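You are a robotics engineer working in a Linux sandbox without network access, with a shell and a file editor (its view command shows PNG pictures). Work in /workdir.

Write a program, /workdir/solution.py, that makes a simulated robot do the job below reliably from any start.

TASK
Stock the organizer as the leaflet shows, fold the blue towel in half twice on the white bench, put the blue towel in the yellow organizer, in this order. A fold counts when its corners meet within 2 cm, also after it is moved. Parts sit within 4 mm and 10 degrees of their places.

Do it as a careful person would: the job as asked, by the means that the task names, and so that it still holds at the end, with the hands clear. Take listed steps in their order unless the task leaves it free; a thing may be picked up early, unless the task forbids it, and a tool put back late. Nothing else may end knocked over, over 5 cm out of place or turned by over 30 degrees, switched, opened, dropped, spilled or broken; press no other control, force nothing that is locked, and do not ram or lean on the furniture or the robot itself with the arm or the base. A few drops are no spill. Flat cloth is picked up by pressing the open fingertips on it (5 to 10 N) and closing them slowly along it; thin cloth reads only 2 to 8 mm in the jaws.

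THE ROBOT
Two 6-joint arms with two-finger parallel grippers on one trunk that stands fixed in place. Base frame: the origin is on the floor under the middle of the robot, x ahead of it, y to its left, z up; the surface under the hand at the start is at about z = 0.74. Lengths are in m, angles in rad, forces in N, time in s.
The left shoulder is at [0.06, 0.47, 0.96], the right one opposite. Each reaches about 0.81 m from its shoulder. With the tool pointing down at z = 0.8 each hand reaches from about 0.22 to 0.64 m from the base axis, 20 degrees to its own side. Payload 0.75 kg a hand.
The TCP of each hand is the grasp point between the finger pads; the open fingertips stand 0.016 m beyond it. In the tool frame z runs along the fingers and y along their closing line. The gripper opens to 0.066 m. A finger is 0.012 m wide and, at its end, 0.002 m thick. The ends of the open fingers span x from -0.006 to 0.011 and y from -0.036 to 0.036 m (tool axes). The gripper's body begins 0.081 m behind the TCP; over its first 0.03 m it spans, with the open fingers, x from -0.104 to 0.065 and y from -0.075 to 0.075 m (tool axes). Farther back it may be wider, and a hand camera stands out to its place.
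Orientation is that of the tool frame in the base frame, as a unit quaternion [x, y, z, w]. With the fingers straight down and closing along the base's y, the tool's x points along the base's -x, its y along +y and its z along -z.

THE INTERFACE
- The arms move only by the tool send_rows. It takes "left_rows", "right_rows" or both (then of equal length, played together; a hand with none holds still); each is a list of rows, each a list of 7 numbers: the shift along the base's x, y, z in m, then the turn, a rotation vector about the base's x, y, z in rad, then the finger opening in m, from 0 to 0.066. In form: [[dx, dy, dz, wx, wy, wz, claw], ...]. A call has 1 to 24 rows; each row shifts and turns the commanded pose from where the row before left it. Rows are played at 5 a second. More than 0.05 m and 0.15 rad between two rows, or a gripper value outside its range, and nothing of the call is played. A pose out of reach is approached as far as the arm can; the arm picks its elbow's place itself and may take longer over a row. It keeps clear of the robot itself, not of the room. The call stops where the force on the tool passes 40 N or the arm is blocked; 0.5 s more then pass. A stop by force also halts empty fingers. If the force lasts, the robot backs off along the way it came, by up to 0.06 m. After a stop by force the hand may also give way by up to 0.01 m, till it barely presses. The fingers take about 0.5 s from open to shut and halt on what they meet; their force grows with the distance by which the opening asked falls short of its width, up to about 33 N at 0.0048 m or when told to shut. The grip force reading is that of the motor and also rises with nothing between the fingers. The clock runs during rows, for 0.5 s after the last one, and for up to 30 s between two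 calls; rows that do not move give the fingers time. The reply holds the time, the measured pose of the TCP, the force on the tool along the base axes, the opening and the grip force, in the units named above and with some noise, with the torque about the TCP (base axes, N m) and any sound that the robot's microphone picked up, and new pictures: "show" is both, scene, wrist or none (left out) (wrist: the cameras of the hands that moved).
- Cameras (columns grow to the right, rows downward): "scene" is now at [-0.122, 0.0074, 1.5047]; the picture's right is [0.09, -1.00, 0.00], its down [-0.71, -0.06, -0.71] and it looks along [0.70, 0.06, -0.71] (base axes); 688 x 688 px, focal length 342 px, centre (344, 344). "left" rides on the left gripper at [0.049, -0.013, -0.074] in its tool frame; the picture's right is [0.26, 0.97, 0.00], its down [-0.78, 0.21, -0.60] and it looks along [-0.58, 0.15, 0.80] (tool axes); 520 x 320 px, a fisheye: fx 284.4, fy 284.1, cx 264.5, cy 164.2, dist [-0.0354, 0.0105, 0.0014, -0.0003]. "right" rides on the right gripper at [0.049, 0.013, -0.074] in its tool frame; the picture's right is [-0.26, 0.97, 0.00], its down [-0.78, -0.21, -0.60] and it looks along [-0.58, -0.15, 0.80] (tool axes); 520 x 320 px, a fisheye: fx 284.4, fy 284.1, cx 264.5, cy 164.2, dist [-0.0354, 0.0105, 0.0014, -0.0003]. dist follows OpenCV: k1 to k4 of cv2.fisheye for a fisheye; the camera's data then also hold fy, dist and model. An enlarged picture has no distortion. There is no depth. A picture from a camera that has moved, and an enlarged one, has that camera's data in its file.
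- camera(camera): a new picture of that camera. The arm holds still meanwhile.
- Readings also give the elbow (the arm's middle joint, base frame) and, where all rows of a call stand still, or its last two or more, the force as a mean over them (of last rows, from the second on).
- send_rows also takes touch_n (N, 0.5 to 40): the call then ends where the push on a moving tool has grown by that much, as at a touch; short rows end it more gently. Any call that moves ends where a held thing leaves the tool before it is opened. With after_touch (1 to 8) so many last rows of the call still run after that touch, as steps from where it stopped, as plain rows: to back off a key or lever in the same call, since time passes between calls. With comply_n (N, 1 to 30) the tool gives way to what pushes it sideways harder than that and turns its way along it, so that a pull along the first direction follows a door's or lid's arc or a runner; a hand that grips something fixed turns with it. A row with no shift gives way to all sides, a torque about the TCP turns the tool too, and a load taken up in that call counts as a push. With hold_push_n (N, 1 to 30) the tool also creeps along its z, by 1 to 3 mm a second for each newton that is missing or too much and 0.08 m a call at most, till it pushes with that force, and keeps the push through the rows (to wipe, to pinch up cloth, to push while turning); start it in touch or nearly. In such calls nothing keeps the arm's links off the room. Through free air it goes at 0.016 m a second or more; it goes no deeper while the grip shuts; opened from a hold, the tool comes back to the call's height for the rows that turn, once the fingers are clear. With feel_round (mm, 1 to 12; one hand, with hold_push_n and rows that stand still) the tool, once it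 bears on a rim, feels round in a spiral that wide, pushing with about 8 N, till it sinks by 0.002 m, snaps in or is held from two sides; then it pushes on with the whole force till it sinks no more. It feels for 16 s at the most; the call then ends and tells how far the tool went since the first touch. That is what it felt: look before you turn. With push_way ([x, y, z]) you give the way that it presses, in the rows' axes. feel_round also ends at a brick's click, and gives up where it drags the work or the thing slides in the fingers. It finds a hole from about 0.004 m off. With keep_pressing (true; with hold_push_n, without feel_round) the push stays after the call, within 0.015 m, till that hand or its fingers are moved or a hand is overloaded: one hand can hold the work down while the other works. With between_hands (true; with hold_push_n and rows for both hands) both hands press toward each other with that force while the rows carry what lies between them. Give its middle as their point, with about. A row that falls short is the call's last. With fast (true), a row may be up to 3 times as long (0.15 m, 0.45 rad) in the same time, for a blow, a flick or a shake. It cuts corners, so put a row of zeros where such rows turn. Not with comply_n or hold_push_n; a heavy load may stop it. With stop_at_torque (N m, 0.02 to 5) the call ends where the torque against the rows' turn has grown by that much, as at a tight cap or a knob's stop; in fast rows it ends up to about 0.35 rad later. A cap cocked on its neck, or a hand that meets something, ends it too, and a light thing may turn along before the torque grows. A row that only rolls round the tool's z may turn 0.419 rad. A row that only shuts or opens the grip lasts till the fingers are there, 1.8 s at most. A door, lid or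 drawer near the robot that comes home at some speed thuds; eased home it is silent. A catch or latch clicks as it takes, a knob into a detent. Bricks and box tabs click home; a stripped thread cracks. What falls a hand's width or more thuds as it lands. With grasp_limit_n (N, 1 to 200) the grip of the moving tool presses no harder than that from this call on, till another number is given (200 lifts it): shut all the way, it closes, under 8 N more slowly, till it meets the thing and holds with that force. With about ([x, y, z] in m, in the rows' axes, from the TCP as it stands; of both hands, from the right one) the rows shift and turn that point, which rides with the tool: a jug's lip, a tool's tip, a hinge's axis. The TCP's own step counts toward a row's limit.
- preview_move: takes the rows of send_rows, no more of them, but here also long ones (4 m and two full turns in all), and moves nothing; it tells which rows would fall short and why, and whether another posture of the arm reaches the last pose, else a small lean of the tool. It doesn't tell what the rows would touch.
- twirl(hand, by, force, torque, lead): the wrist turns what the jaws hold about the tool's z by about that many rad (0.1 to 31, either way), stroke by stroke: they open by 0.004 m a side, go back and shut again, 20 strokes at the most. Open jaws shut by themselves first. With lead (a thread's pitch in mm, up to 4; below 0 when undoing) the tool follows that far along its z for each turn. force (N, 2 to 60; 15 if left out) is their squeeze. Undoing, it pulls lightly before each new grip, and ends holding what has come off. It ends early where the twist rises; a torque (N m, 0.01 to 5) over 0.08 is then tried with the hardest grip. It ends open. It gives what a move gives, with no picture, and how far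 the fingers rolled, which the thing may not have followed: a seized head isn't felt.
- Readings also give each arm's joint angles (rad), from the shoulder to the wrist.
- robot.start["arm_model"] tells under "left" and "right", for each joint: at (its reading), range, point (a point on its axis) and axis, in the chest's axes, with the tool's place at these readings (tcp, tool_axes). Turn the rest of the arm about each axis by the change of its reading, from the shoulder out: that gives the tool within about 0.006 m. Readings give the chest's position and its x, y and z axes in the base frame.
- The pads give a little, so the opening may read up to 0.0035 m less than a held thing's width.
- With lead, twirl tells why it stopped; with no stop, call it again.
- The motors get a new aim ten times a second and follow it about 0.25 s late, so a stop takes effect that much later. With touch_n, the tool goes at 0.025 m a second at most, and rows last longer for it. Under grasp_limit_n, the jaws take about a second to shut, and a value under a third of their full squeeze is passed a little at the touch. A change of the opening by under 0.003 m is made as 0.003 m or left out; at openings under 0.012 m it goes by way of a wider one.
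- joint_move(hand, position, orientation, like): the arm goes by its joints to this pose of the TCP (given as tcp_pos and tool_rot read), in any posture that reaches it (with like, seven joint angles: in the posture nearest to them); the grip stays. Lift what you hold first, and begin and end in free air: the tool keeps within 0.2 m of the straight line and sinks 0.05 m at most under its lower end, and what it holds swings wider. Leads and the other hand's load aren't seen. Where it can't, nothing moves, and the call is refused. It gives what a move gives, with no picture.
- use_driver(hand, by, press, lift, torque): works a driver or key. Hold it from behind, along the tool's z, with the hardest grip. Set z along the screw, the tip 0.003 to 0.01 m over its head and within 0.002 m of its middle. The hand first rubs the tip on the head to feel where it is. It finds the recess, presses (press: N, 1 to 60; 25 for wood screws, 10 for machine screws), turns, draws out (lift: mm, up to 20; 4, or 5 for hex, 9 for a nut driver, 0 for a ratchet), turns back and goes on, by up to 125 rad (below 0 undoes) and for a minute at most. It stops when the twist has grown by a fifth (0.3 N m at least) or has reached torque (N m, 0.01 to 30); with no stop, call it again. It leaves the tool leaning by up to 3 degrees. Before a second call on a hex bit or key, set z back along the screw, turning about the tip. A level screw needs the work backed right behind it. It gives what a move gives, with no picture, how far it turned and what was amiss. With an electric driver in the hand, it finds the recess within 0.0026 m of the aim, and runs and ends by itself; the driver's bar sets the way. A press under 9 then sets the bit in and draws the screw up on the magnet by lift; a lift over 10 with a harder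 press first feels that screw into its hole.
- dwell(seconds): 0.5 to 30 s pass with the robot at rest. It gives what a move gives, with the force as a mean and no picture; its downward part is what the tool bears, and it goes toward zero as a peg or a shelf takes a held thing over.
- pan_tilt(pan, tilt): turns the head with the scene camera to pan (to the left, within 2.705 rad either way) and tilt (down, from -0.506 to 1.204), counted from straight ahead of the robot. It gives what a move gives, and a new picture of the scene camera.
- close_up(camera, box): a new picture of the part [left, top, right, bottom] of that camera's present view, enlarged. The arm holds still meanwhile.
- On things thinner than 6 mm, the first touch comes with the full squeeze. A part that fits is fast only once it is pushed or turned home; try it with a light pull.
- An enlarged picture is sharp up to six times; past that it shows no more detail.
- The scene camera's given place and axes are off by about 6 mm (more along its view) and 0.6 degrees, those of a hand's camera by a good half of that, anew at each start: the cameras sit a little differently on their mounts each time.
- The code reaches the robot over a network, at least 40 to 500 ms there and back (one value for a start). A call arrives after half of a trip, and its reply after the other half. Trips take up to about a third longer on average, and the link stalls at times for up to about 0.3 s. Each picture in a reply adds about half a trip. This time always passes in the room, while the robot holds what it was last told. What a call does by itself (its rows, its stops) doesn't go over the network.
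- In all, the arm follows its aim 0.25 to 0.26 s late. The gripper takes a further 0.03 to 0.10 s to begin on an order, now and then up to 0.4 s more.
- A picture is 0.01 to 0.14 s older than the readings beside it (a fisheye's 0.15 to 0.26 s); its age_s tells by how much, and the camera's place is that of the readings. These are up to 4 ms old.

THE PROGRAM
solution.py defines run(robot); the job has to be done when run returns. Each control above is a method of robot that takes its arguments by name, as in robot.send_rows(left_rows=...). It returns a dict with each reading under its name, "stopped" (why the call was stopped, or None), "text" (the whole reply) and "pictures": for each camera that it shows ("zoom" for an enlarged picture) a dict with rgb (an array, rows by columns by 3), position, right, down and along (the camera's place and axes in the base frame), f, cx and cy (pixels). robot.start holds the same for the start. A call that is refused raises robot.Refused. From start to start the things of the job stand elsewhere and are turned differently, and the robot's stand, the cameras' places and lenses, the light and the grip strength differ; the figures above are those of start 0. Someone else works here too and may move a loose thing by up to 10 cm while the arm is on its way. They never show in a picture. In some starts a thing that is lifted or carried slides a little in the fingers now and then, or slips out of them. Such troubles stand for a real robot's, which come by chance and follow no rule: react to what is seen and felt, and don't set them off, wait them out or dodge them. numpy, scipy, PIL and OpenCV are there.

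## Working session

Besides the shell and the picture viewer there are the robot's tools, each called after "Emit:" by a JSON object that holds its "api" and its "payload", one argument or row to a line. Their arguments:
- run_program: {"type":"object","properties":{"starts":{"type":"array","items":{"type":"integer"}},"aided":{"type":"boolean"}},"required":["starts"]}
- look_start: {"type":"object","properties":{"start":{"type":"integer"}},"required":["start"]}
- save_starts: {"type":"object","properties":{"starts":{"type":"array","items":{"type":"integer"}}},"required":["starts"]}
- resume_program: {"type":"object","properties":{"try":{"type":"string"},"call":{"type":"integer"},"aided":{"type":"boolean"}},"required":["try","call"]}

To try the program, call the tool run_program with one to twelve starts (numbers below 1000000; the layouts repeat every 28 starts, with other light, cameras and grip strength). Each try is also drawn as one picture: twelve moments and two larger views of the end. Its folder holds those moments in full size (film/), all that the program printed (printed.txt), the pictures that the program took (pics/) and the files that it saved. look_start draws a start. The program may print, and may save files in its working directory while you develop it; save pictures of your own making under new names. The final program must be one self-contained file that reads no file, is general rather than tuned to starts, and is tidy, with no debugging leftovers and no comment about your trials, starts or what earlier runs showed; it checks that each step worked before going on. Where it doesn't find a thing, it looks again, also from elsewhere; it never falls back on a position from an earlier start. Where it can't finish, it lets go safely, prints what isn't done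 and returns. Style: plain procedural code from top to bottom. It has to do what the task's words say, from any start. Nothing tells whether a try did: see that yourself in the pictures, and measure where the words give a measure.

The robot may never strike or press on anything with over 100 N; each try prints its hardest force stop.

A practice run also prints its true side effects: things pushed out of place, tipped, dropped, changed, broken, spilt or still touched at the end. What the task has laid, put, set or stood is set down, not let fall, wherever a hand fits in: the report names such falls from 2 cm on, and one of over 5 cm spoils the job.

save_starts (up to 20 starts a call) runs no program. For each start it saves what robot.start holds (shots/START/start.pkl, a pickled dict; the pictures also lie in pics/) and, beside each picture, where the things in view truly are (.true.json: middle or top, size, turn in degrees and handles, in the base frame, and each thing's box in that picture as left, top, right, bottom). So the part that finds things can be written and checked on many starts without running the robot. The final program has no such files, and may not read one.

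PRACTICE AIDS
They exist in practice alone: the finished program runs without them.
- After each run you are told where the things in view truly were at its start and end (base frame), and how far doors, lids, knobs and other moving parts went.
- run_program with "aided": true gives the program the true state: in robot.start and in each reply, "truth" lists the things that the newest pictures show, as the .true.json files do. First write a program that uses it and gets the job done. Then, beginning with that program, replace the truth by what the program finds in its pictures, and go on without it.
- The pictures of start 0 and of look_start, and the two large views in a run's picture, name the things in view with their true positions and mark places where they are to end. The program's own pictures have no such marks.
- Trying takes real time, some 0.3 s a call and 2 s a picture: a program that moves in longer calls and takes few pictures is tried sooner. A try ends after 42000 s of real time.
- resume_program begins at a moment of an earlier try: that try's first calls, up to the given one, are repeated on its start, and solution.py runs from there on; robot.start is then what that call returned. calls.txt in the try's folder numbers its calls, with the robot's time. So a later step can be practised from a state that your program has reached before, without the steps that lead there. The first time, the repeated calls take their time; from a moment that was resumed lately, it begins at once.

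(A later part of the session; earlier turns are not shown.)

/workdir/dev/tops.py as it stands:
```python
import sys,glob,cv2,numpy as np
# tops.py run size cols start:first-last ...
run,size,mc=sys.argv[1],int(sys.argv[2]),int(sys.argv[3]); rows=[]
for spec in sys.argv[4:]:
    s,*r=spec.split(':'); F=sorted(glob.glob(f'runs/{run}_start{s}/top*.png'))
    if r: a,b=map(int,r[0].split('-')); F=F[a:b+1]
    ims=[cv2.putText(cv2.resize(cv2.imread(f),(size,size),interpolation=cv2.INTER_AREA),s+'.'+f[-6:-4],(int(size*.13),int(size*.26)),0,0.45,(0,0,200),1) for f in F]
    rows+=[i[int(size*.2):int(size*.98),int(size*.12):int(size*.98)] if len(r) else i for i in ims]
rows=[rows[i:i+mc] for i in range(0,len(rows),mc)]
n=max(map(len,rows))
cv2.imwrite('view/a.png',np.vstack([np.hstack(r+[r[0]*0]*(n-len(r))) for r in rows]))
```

```bash
cd /workdir && python3 dev/tops.py 082 200 8 0:1-19 1:2-16 4:10-16 4:22-23 && python3 dev/sp.py 082 | head -120
```

```text
s0 .1  W n c2[6,-6,16]      p c3[8,-1,2]       tipx [635 571] -> 0.86 sides [ -34 -115  -12  -59] z [ 0  0 25  3] nearx [335 320]
s0 .2  R n c2[25,-31,6]     n c3[18,6,7]       tipx [339 295] -> 0.95 sides [-14 -24 -10 -26] z [ 0 18  0  0] nearx [642 606]
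s0 .3  R n c1[-18,4,28]     n c0[-3,-3,6]      tipx [632 591] -> 0.95 sides [-18 -34  -7  -4] z [ 9 13  0  0] nearx [275 288]
s0 .6  R n c2[-1,-5,2]      p c3[-13,28,-4]    tipx [369 328] -> 0.37 sides [ -72 -168  -90  -88] z [20  9  9  0] nearx [395 512]
s0 .9  W n c3[-2,-1,0]      p c0[2,1,8]        tipx [575 517] -> 0.85 sides [ -72   -5 -122   -9] z [5 0 0 2] nearx [325 333]
s0 .10 R n c3[3,-7,1]       n c0[13,14,0]      tipx [303 313] -> 0.91 sides [-44  -1 -35 -20] z [ 0 13  2  0] nearx [600 613]
s0 .11 R n c2[-4,-1,11]     n c1[-6,-2,24]     tipx [639 632] -> 1.0 sides [ -4  -5 -23 -19] z [ 0 15  8  0] nearx [288 297]
s0 .12 R n c2[-5,0,17]      n c1[-7,-4,24]     tipx [301 317] -> 0.88 sides [-63 -15 -91  -9] z [ 0 22 11 11] nearx [569 561]
s0 .15 R n c2[37,15,0]      n c1[-4,0,24]      tipx [650 636] -> 0.95 sides [ -7 -52  -8 -12] z [ 0 17  9  0] nearx [301 277]
s0 .16 W p c3[-8,-2,0]      n c0[-2,1,6]       tipx [276 279] -> 0.95 sides [-10 -11 -39 -49] z [ 1 15  6  0] nearx [555 606]
s0 .17 R n c2[-6,1,16]      n c1[-6,-4,24]     tipx [642 606] -> 0.99 sides [ -8  -8 -35 -47] z [ 1 14  6  0] nearx [301 288]
s0 .18 R n c2[-5,1,22]      n c1[-6,-4,24]     tipx [323 316] -> 0.88 sides [-63 -16 -90 -24] z [ 0 26 13 22] nearx [574 571]
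s1 .2  R p c0[-8,18,-1]     n c3[-3,4,0]       tipx [587 623] -> 0.95 sides [-34  -3   0 -51] z [0 0 0 0] nearx [321 299]
s1 .3  R p c0[-30,-51,9]    n c3[-5,-3,-1]     tipx [368 327] -> 0.68 sides [-140  -86  -65  -28] z [0 1 0 2] nearx [551 582]
s1 .4  R p c1[-13,5,1]      p c2[-26,21,11]    tipx [603 632] -> 0.89 sides [-20 -99 -11  -8] z [ 6  2  5 11] nearx [294 280]
s1 .5  R p c1[-8,1,-2]      p c2[-18,26,10]    tipx [410 339] -> 0.74 sides [-122  -83 -107   -1] z [ 0 17 14  0] nearx [579 551]
s1 .6  R p c0[-5,-33,13]    n c3[-1,0,-1]      tipx [592 644] -> 0.99 sides [-49 -48 -16 -15] z [0 0 1 0] nearx [290 304]
s1 .8  W n c0[-8,-4,16]     n c1[-9,-48,3]     tipx [542 646] -> 0.78 sides [ -53 -132   -2  -18] z [19  1  5  4] nearx [319 362]
s1 .9  R n c0[-3,2,16]      n c1[53,-49,-6]    tipx [371 279] -> 0.84 sides [ -47 -135   -2  -10] z [9 4 0 3] nearx [622 555]
s1 .10 R p c3[-33,-21,-1]   p c2[-23,24,2]     tipx [642 633] -> 0.96 sides [-20 -27 -13  -3] z [1 0 0 0] nearx [270 288]
s1 .11 R n c3[1,-2,-1]      p c2[-22,26,8]     tipx [304 346] -> 0.83 sides [ -41 -158  -16  -91] z [ 0 18  2  5] nearx [584 554]
s1 .12 W n c0[7,-11,3]      p c3[-4,11,8]      tipx [557 559] -> 0.83 sides [-137  -48  -12  -55] z [2 4 0 5] nearx [348 251]
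s1 .13 W n c1[29,39,-1]     n c2[-2,4,6]       tipx [321 280] -> 0.97 sides [-55 -43  -7 -11] z [17  1  0  0] nearx [593 595]
s1 .14 R p c0[-19,-13,24]   n c3[-3,-2,-1]     tipx [587 639] -> 0.97 sides [-47 -54 -10  -7] z [0 2 0 0] nearx [285 304]
s1 .15 R n c0[-2,1,16]      n c3[-3,-1,0]      tipx [329 377] -> 0.83 sides [-106  -51 -118   -5] z [ 5 26  0  2] nearx [573 562]
s2 .3  R n c0[-3,-3,11]     n c2[106,15,-6]    tipx [434 600] -> 0.72 sides [ -30 -139   -2   -3] z [13  0  0  0] nearx [314 379]
s2 .4  W n c0[-7,-1,9]      n c3[-1,-1,7]      tipx [332 332] -> 0.87 sides [-81   1 -40  -6] z [0 0 0 6] nearx [608 600]
s2 .5  R n c1[21,-14,-3]    n c2[9,7,-8]       tipx [578 567] -> 0.88 sides [-55   0 -74  -1] z [2 0 0 6] nearx [314 318]
s2 .6  R n c1[15,-8,-5]     n c2[22,11,-7]     tipx [316 292] -> 0.84 sides [-98 -22 -76   1] z [0 2 4 0] nearx [590 556]
s2 .7  R n c0[-1,-1,2]      n c3[-1,2,1]       tipx [566 616] -> 1.0 sides [ -9 -17  -6  -5] z [3 0 0 0] nearx [302 290]
s2 .8  R n c0[-2,-2,1]      n c3[-1,1,0]       tipx [367 308] -> 0.93 sides [-83 -11 -16 -19] z [ 0  0  0 15] nearx [614 629]
s2 .9  R n c1[19,-7,-3]     n c2[-1,0,5]       tipx [581 607] -> 0.93 sides [-58 -27 -14 -12] z [ 0  0  1 13] nearx [312 291]
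s2 .12 R p c1[-9,-4,-2]     p c3[-19,-1,-5]    tipx [406 399] -> 0.46 sides [-146  -67  -20  -47] z [27  0  0 11] nearx [391 521]
s2 .15 R n c1[-8,69,-5]     n c2[-3,-1,7]      tipx [521 604] -> 0.89 sides [-125  -11  -10   -8] z [ 6  0  7 16] nearx [336 294]
s2 .16 W n c0[-1,-2,4]      n c3[1,0,23]       tipx [288 282] -> 0.98 sides [-11 -10  -7 -10] z [13  8  3 10] nearx [599 602]
s2 .19 R p c1[-8,0,-1]      n c3[-1,0,-1]      tipx [424 645] -> 1.0 sides [-11   2 -15 -19] z [0 0 0 0] nearx [564 314]
s3 .9  W n c0[-1,-3,12]     n c1[14,-16,-7]    tipx [375 408] -> 0.36 sides [ -50  -70 -145  -80] z [9 0 2 5] nearx [395 525]
s3 .10 R n c0[3,-2,14]      n c3[42,-26,-6]    tipx [280 414] -> 0.75 sides [ -46   -2 -168  -27] z [27  0  0  1] nearx [556 516]
s3 .11 R p c1[-28,-13,17]   p c2[-9,32,7]      tipx [603 613] -> 0.96 sides [-10 -16 -13  -5] z [ 0 12  7 10] nearx [282 297]
s4 .6  R n c1[11,109,-5]    n c0[7,1,14]       tipx [435 585] -> 0.61 sides [ -62 -269 -119   -9] z [11  0  6  0] nearx [336 312]
s4 .10 W n c3[1,-2,8]       n c0[2,-2,4]       tipx [566 590] -> 0.98 sides [-37 -33  -8 -16] z [ 0  0  0 10] nearx [267 303]
s4 .11 R n c3[-7,6,17]      n c0[-3,-4,11]     tipx [345 371] -> 0.83 sides [-51 -33 -78 -23] z [17  2  0  0] nearx [635 634]
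s4 .12 R p c2[3,-24,-2]     n c1[-10,-27,-7]   tipx [575 514] -> 0.84 sides [-36 -43 -58  -4] z [0 3 0 0] nearx [262 298]
s4 .13 R p c2[-27,-19,10]   n c1[-11,-32,-7]   tipx [334 311] -> 0.8 sides [-128  -24  -92   -3] z [ 0 18 18  9] nearx [563 560]
s4 .14 R n c3[2,-8,20]      p c0[-14,31,8]     tipx [591 549] -> 0.98 sides [ -9 -59 -27  -2] z [3 0 5 9] nearx [295 283]
s4 .15 R p c3[-9,-12,21]    p c0[-19,25,8]     tipx [354 308] -> 0.83 sides [-122   -5  -78  -32] z [12 18  4 27] nearx [558 557]
s4 .21 R n c1[-17,4,-4]     n c2[11,-21,2]     tipx [620 648] -> 0.93 sides [ -28 -123  -26   -9] z [ 5  0  2 12] nearx [316 323]
s4 .22 R n c1[-17,8,0]      n c2[0,-2,1]       tipx [297 332] -> 0.99 sides [-31 -30 -10 -12] z [ 0 11  8  0] nearx [591 631]
s6 .1  R n c2[-4,5,17]      n c0[38,-9,9]      tipx [596 634] -> 0.57 sides [-52 -24 -11   1] z [ 5  0 12  0] nearx [375 382]
s6 .7  R p c2[-19,-40,-4]   n c1[30,9,-7]      tipx [573 528] -> 0.44 sides [-150  -25 -209   -3] z [3 0 0 0] nearx [443 397]
s6 .8  W n c3[-9,-3,-2]     n c0[-3,-1,1]      tipx [358 340] -> 0.93 sides [-39  -6 -23  -4] z [  9 -31 -28   0] nearx [592 592]
s6 .12 W p c3[-8,-24,-2]    n c1[-5,-3,-2]     tipx [678 459] -> 0.99 sides [-5 -8 -7  1] z [ 1  0 -1  0] nearx [602 345]
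s6 .15 W p c3[0,-9,-5]      p c1[-7,17,-6]     tipx [662 458] -> 0.83 sides [-53 -39 -51 -34] z [3 0 4 0] nearx [587 399]
s6 .17 R n c2[-1,-1,0]      n c1[-4,-3,-2]     tipx [339 325] -> 0.94 sides [-20 -14 -30  -6] z [-10  12   0 -33] nearx [590 604]
s6 .19 R n c3[-3,-2,15]     n c0[0,1,1]        tipx [674 672] -> 0.99 sides [-18 -15 -16 -19] z [ 0 12  0  0] nearx [354 356]
s6 .22 W n c3[-2,-3,18]     p c1[-5,4,-8]      tipx [445 632] -> 0.95 sides [-25 -12  -6 -16] z [13 13  0  8] nearx [349 622]
s6 .25 W p c3[-23,-5,3]     p c1[-4,-4,-7]     tipx [471 457] -> 0.34 sides [-156  -70 -274  -16] z [ 9 11 11  9] nearx [433 528]
s6 .26 R n c3[-26,13,8]     n c0[-1,-1,4]      tipx [464 433] -> 0.2 sides [-191 -214 -224 -194] z [2 2 9 0] nearx [447 586]
s7 .1  W n c2[-8,17,15]     p c3[13,-6,-1]     tipx [635 659] -> 0.97 sides [ -2  -8 -18 -27] z [ 0  0  5 12] nearx [308 287]
s7 .4  W p c1[0,-3,-4]      n c0[1,15,-7]      tipx [415 425] -> 0.98 sides [ -3 -12 -23 -18] z [ 1 11 12  1] nearx [619 614]
s7 .7  W p c1[-1,0,-3]      p c3[-21,-13,0]    tipx [428 425] -> 0.28 sides [-120 -311  -28 -260] z [0 0 6 2] nearx [397 433]
s7 .8  W n c1[-76,-24,-4]   n c3[-47,1,-7]     tipx [354 454] -> 0.67 sides [  -6 -203  -19 -204] z [ 1  0 10  1] nearx [386 513]
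s7 .9  R p c1[-23,-20,11]   p c0[-28,18,13]    tipx [550 656] -> 0.93 sides [-24 -83 -30 -20] z [ 8 -2  2 12] nearx [288 295]
s7 .11 R n c1[-2,4,0]       p c0[-27,17,11]    tipx [342 324] -> 0.8 sides [ -21 -118  -27 -119] z [13  2  0  0] nearx [589 555]
s7 .12 R p c2[-3,-7,-3]     p c3[-21,0,-9]     tipx [659 598] -> 0.86 sides [ -11 -105  -19  -40] z [ 0 11  0  0] nearx [351 309]
s7 .13 W n c2[11,-19,-4]    p c1[6,-5,0]       tipx [276 302] -> 0.86 sides [ -1 -78 -34 -54] z [ 0 10  2  0] nearx [611 606]
s7 .14 R n c3[-7,1,7]       n c0[3,4,17]       tipx [638 635] -> 0.89 sides [ -5 -78 -33 -41] z [1 8 0 1] nearx [319 279]
s7 .19 W n c2[1,0,4]        n c1[20,-2,6]      tipx [578 610] -> 0.97 sides [-60 -50 -17 -23] z [ 6 15  0 12] nearx [308 340]
s8 .1  W n c2[-1,-1,26]     p c3[26,-12,5]     tipx [629 591] -> 0.9 sides [ -2 -64 -13 -68] z [ 0  0 17 10] nearx [346 329]
s8 .12 W n c3[-63,-48,8]    n c2[23,-58,6]     tipx [555 551] -> 0.54 sides [  -7 -216  -77 -126] z [ 0  8 30  0] nearx [308 419]
s8 .13 W n c0[-3,-3,2]      n c1[0,4,21]       tipx [299 343] -> 0.89 sides [ -6 -23 -19 -75] z [ 5  8 12  0] nearx [602 602]
s8 .23 W n c1[-4,-1,30]     n c2[1,-5,14]      tipx [575 621] -> 0.83 sides [ -85  -19  -14 -101] z [ 3 15 15  7] nearx [334 293]
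s8 .24 R n c1[7,-6,0]       n c2[6,6,16]       tipx [339 322] -> 0.93 sides [-55 -11  -4  -5] z [ 4 13  2  0] nearx [611 619]
s8 .25 R n c0[-5,3,17]      n c3[0,1,1]        tipx [605 541] -> 0.95 sides [-15 -14 -68 -15] z [3 3 0 0] nearx [294 316]
s9 .1  W n c1[-32,-5,8]     p c2[14,0,8]       tipx [639 629] -> 0.91 sides [-42 -14 -23   1] z [  0   7 -33   1] nearx [345 322]
s9 .21 R n c2[-2,-4,15]     n c1[40,-31,-7]    tipx [568 659] -> 0.86 sides [-135  -20   -3   -2] z [ 0  0 -2  0] nearx [327 396]
s9 .23 R p c2[-4,-31,19]    n c1[7,-14,-7]     tipx [426 382] -> 0.73 sides [-173   -7 -107   -3] z [ 5  1 17 13] nearx [600 551]
s9 .24 R p c3[-20,-29,20]   p c0[-19,28,11]    tipx [684 597] -> 0.84 sides [ -8 -90 -52 -11] z [11  0  0  0] nearx [352 347]
s9 .28 R n c3[0,-12,18]     n c0[-17,-5,13]    tipx [655 675] -> 0.97 sides [-23 -15  -7 -11] z [13  5  0  8] nearx [345 343]
s13.4  R p c3[-15,-22,4]    n c2[-1,5,15]      tipx [701 640] -> 0.87 sides [-70 -65 -18 -65] z [3 0 3 0] nearx [357 354]
s13.6  R n c3[3,-2,0]       n c2[0,1,9]        tipx [393 429] -> 0.77 sides [  -5 -165  -14 -125] z [ 0  0 14  2] nearx [600 611]
s13.7  R n c0[24,-14,-2]    n c1[33,-13,-7]    tipx [689 695] -> 0.86 sides [  -9 -104  -16  -73] z [ 0  0  0 12] nearx [393 402]
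s13.9  R n c0[13,-12,-1]    n c1[14,4,-6]      tipx [536 566] -> 0.3 sides [ -11 -299  -23 -302] z [ 3 11  0 11] nearx [628 615]
s13.16 R n c3[-4,6,6]       n c0[-25,-25,5]    tipx [691 703] -> 0.86 sides [ -6 -71 -12 -89] z [ 4  0  4 14] nearx [354 340]
s13.23 R n c3[1,-2,26]      p c0[9,-6,0]       tipx [512 630] -> 0.86 sides [-84 -15 -20 -19] z [-78  23   3  17] nearx [345 355]
s21.1  W n c2[-18,25,0]     p c3[15,11,8]      tipx [441 433] -> 0.32 sides [ -69 -236  -74 -222] z [  0   8 -36   0] nearx [337 372]
s21.6  R n c2[1,-6,23]      n c3[9,5,17]       tipx [610 705] -> 0.71 sides [ -8 -37 -54 -80] z [ 0  0 17  1] nearx [360 330]
s21.12 W n c2[6,-9,17]      n c3[38,-108,-3]   tipx [465 663] -> 0.76 sides [  -7    0  -51 -129] z [3 0 6 0] nearx [365 403]
s21.13 W p c2[-12,-29,12]   p c1[19,-14,24]    tipx [386 341] -> 0.93 sides [-19  -3 -35  -1] z [4 0 5 1] nearx [652 648]
s21.14 R p c3[-3,-24,17]    p c0[-15,28,10]    tipx [682 684] -> 0.94 sides [-16   1  -5 -16] z [12  1  6 -3] nearx [339 360]
s21.17 W n c2[-1,1,5]       p c1[-12,5,6]      tipx [486 495] -> 0.32 sides [-161 -109 -257  -16] z [18  3 31  6] nearx [463 505]
s21.20 R n c3[2,-1,-1]      p c0[-17,28,10]    tipx [664 705] -> 1.0 sides [-21 -22 -13  -6] z [ 9  0 11 -3] nearx [352 341]
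s21.22 R n c3[3,-1,1]       p c0[-23,19,11]    tipx [374 344] -> 0.86 sides [-121  -15  -74  -16] z [13  7  0  6] nearx [620 582]
s21.23 R n c2[7,-6,17]      n c1[0,2,15]       tipx [704 683] -> 0.99 sides [-14 -12 -14  -8] z [ 1 11  9 10] nearx [356 361]
s21.26 W p c2[2,-22,17]     p c1[12,-8,-1]     tipx [653 670] -> 0.85 sides [-87 -28 -17 -71] z [ 0 12 11 11] nearx [357 396]
s23.1  W n c1[-5,0,12]      n c3[-1,-1,1]      tipx [494 588] -> 0.6 sides [-66  -5 -14 -62] z [ 0 35  2  0] nearx [344 310]
s23.2  W n c1[-8,0,3]       n c2[0,-8,17]      tipx [265 266] -> 1.0 sides [-10 -13  -8  -2] z [0 0 4 0] nearx [598 605]
s23.3  R n c0[0,-2,2]       n c3[-3,-4,1]      tipx [530 613] -> 0.96 sides [-79 -15 -16 -13] z [7 7 6 0] nearx [293 305]
s23.4  W n c0[-1,-3,23]     n c1[-4,23,4]      tipx [341 304] -> 0.82 sides [ -58 -113  -33  -33] z [1 1 0 7] nearx [615 564]
s23.5  R n c3[-2,-2,16]     n c2[15,12,-7]     tipx [645 601] -> 0.86 sides [ -51 -115  -12  -58] z [0 1 0 8] nearx [310 318]
s23.6  R n c3[2,-5,7]       n c2[7,19,-8]      tipx [283 319] -> 0.79 sides [-10 -98 -26 -66] z [ 0 27  2  9] nearx [578 621]
s23.10 R n c2[-4,3,8]       n c3[-69,-12,-3]   tipx [440 511] -> 0.35 sides [-112 -111  -68 -218] z [12 17  2  0] nearx [402 402]
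s23.13 W n c2[-10,0,14]     n c1[0,-5,30]      tipx [588 598] -> 0.96 sides [ -5 -15 -24 -29] z [1 0 3 0] nearx [310 266]
s23.14 R n c2[1,-1,3]       n c1[0,-1,1]       tipx [305 339] -> 0.93 sides [-10 -18 -68 -28] z [ 0 13  1  0] nearx [587 630]
s23.15 R n c3[0,2,-4]       n c0[-1,-1,4]      tipx [599 552] -> 0.87 sides [-13 -12 -82 -41] z [ 2 13  0  0] nearx [320 286]
s23.22 R n c2[-3,2,1]       n c3[-5,-73,-7]    tipx [540 601] -> 0.9 sides [  -9  -25  -57 -109] z [ 2 15  0  0] nearx [256 332]
```

View /workdir/view/a.png

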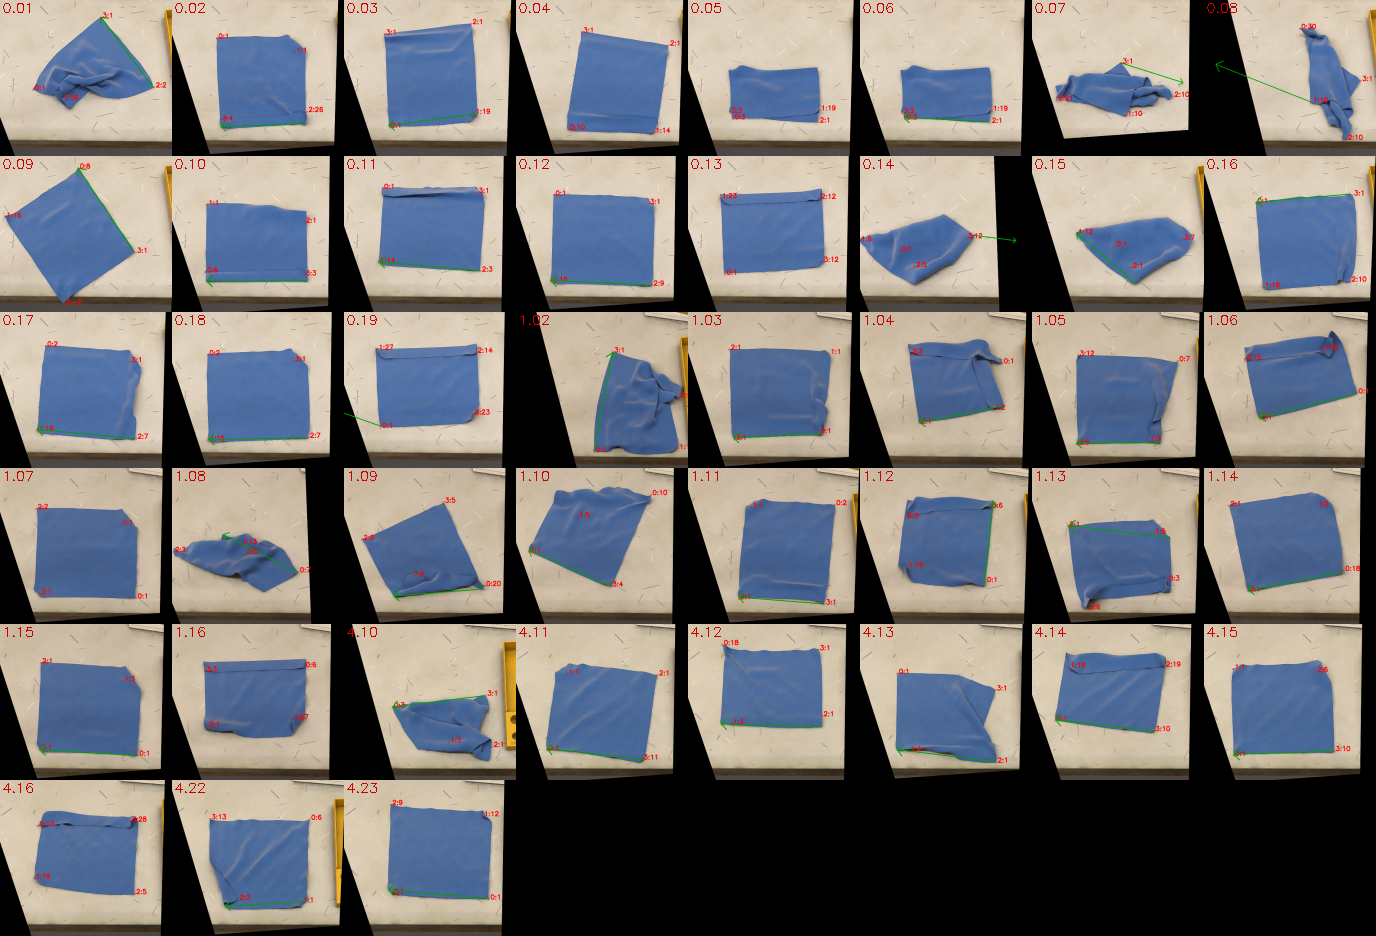

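```bash
cd /workdir && sed -n 299,445p dev/p5_towel.py
```

```text
    return ((free or beyond_tray(corner['point'] + 0.03 * corner['inward']) < -0.025)
            and any(grip_yaw(hand, corner, turn, across) is not None for across in (False, True)))


def nip(robot, hand, corner, turn):
    """Takes a corner by its tip, with one finger on the cloth and the other pressed on the bench just outside it."""
    corner, yaw = dict(corner), grip_yaw(hand, corner, turn)
    if yaw is None:
        return False
    side = np.sign(heading(yaw + np.pi / 2) @ corner['inward'])
    for bite in (0.026, 0.03):
        middle = bite * corner['inward'] - (bite + 0.01) / 2 * side * heading(yaw + np.pi / 2)
        pose = level_tips(hand, at(corner['point'] + middle, CLOTH), yaw, most=0.56)
        grip = {'pose': pose, 'yaw': yaw, 'opening': bite + 0.01, 'drift': (0, 0)}
        seen = None if pose is None else corner_in(hover(robot, {hand: grip})[hand], corner)
        if seen is None:
            log('   nip: not seen', hand, pose is None)
            break
        log('   nip', hand, 'seen', mm(seen - corner['point']), 'effort %.2f' % effort(hand, pose), nearest_true(at(seen, CLOTH)))
        grip['pose'] = rolled((pose[0] + at(seen - corner['point'], 0), pose[1]), yaw, 0.05 * side)
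        ARM[hand]['inner'] = side
        if close_on_cloth(robot, {hand: grip}, step=0.013):
            return True
        corner['point'] = seen
    return False


def pinch(robot, hand, corner, turn, inset=0.026, opening=OPEN):
    """Takes a corner with a finger on either side of it."""
    yaw = grip_yaw(hand, corner, turn, across=True)
    pose = None if yaw is None else level_tips(hand, at(corner['point'] + inset * corner['inward'], CLOTH), yaw)
    if pose is None:
        return False
    log('   pinch', hand, 'effort %.2f' % effort(hand, pose), nearest_true(at(corner['point'], CLOTH)))
    grip, ARM[hand]['inner'] = {'pose': pose, 'yaw': yaw, 'opening': opening, 'drift': (0, 0)}, 0
    seen = corner_in(hover(robot, {hand: grip})[hand], corner)
    if seen is not None:
        grip['pose'] = pose[0] + at(seen - corner['point'], 0), pose[1]
    return close_on_cloth(robot, {hand: grip}, step=0.01)


def take_corner(robot, hand, corner, turn):
    if nip(robot, hand, corner, turn) or pinch(robot, hand, corner, turn) or pinch(robot, hand, corner, turn, 0.036):
        return True
    TOWEL['missed'].append(corner['point'])
    return False


def take_top_corner(robot, hand, corner, turn):
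    """Takes only the uppermost layer at a corner, if it can."""
    return pinch(robot, hand, corner, turn, 0.03, 0.04) or take_corner(robot, hand, corner, turn)


def cloth_path(hand, points):
    """The poses that bring the holding fingertips to these points (x, y, z, yaw, lean, pitch), as far as they reach."""
    path = [tcp(hand)]
    for point in np.array(points):
        pose = reaching(hand, point[:3], *point[3:], tip=ARM[hand]['tip'])
        if pose is None: log('    OUT OF REACH', hand, point)  #dev
        path.append(pose or path[-1])
    return path[1:]


def lead_cloth(robot, ways, step=0.03):
    """Leads the held cloth through each hand's points (x, y, z, yaw and maybe lean and pitch). Tells whether all of them still hold it."""
    starts = {hand: [*tips(hand), ARM[hand]['yaw'], ARM[hand]['lean'], ARM[hand]['pitch']] for hand in ways}
    ways = {hand: np.array([starts[hand]] + [[*point, *starts[hand][len(point):]] for point in way]) for hand, way in ways.items()}
    lengths = np.max([norm(np.diff(way, axis=0) * [1, 1, 1, 0.2, 0.2, 0.2]) for way in ways.values()], axis=0)
    along = np.r_[0, np.cumsum(lengths + 1e-6)]
    shares, paths = np.linspace(0, along[-1], int(along[-1] / step) + 2)[1:], {}
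    for hand, way in ways.items():
        paths[hand] = cloth_path(hand, np.column_stack([np.interp(shares, along, column) for column in way.T]))
        ARM[hand]['yaw'], ARM[hand]['lean'], ARM[hand]['pitch'] = way[-1, 3:]
    follow_on(robot, paths)
    return all(map(holds_cloth, ways))


def smooth_out(robot, hands):
    """Sets the held corners down where they are and lets go, stroking those that are held by their tips outward."""
    for _ in range(2):
        if max(abs(tips(hand)[2] - CLOTH - 0.004) for hand in hands) > 0.003:
            lead_cloth(robot, {hand: [[*tips(hand)[:2], CLOTH + 0.004, ARM[hand]['yaw']]] for hand in hands}, 0.012)
    send(robot, {hand: [ARM[hand]['read']] * 2 for hand in hands}, {hand: [0.012 if ARM[hand]['inner'] else 0.05] for hand in hands})
    ends = {hand: tips(hand)[:2] - 0.019 * ARM[hand]['inner'] * heading(ARM[hand]['yaw'] + np.pi / 2) for hand in hands if ARM[hand]['inner']}
    if ends:
        lead_cloth(robot, {hand: [[*end, CLOTH + z, ARM[hand]['yaw']] for z in (0.003, -0.003)] for hand, end in ends.items()}, 0.007)
    leave_cloth(robot, hands)


def shove(robot, point, end, turn, level=CLOTH):
    """Presses the open fingertips on the towel and slides and turns it with them. Tells whether a hand reaches."""
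    shares = np.linspace(0, 1, int(max(norm(end - point) / 0.02, abs(turn) / 0.1)) + 2)

    def path(hand, yaw, shares):
        return [level_tips(hand, at(point + share * (end - point), level), yaw + share * turn) for share in shares]

    options = []
    for hand in ARM:
        for yaw in bearing((point + end) / 2 - SHOULDER[hand][:2]) - turn / 2 + np.linspace(-1.2, 1.2, 9):
            poses = path(hand, yaw, np.linspace(0, 1, 7))
            if all(pose is not None for pose in poses):
                options.append((max(effort(hand, pose) for pose in poses), hand, yaw))
    if not options:
        return False
    _, hand, yaw = min(options)
    poses = [pose for pose in path(hand, yaw, shares) if pose is not None]
    grips = {hand: {'pose': (poses[0][0] + 0.002 * UP, poses[0][1]), 'yaw': yaw, 'opening': OPEN}}
    hover(robot, grips)
    press_down(robot, grips)
    lower = min(tips(hand)[2] - level - 0.002, 0.01) * UP
    follow(robot, {hand: [(position + lower, axes) for position, axes in poses[:1] + poses]}, hold_push_n=14, push_way=[0, 0, -1])
    log('   shoved', hand, mm(tcp(hand)[0] - poses[-1][0]), mm(turn_between(poses[-1][1], tcp(hand)[1])), ARM[hand]['force'])
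    leave_cloth(robot, [hand])
    TOWEL['middle'] = end
    return True


def hands_gap(left, right):
    points = gripper_points(0.03)[::3]
    return cKDTree(left[0] + points @ left[1].T).query(right[0] + points @ right[1].T)[0].min()


def wheel(robot, middle, axis, half, place, turn):
    """Presses a hand on each end of the towel, so far from its middle along the heading axis,
    and slides and turns it with both, keeping it taut. Tells whether they reach."""
    def path(hand, yaw, count):
        return [reaching(hand, at(middle + share * (place - middle) + SIDE[hand] * (half + min(0.03 * share, 0.007)) * heading(axis + share * turn),
                                  CLOTH), yaw + share * turn, most=0.9) for share in np.linspace(0, 1, count)]

    options = {hand: [(yaw, path(hand, yaw, 6)) for yaw in axis + np.arange(-4, 4) * np.pi / 4] for hand in ARM}
    options = {hand: [(yaw, poses) for yaw, poses in found if None not in poses and abs(yaw_of(hand, poses[-1]) - yaw_of(hand, poses[0]) - turn) < 1]
               for hand, found in options.items()}
    choices = [(min(min(map(hands_gap, left, right)), 0.06) - 0.01 * max(effort('left', pose) for pose in left)
                - 0.01 * max(effort('right', pose) for pose in right) - 0.002 * (abs(yaw_of('left', left[0])) + abs(yaw_of('right', right[0]) - 1)), a, b)
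               for a, left in options['left'] for b, right in options['right'] if min(map(hands_gap, left, right)) > 0.025]
    if not choices:
        return False
    yaws = dict(zip(ARM, max(choices)[1:]))
    paths = {hand: path(hand, yaw, int(max(norm(place - middle) / 0.02, abs(turn) / 0.1)) + 4) for hand, yaw in yaws.items()}
    log('   wheel', max(choices), axis, turn)
    grips = {hand: {'pose': (poses[0][0] + 0.002 * UP, poses[0][1]), 'yaw': yaws[hand], 'opening': 0} for hand, poses in paths.items()}
    hover(robot, grips, None)
    press_down(robot, grips)
    follow(robot, {hand: [(position + min(tips(hand)[2] - CLOTH - 0.002, 0.01) * UP, axes) for position, axes in poses[:1] * 2 + poses]
                   for hand, poses in paths.items()}, hold_push_n=8, push_way=[0, 0, -1])
    log('   wheeled', *[(mm(tcp(hand)[0] - paths[hand][-1][0]), ARM[hand]['force']) for hand in ARM])
    leave_cloth(robot, list(ARM))
```

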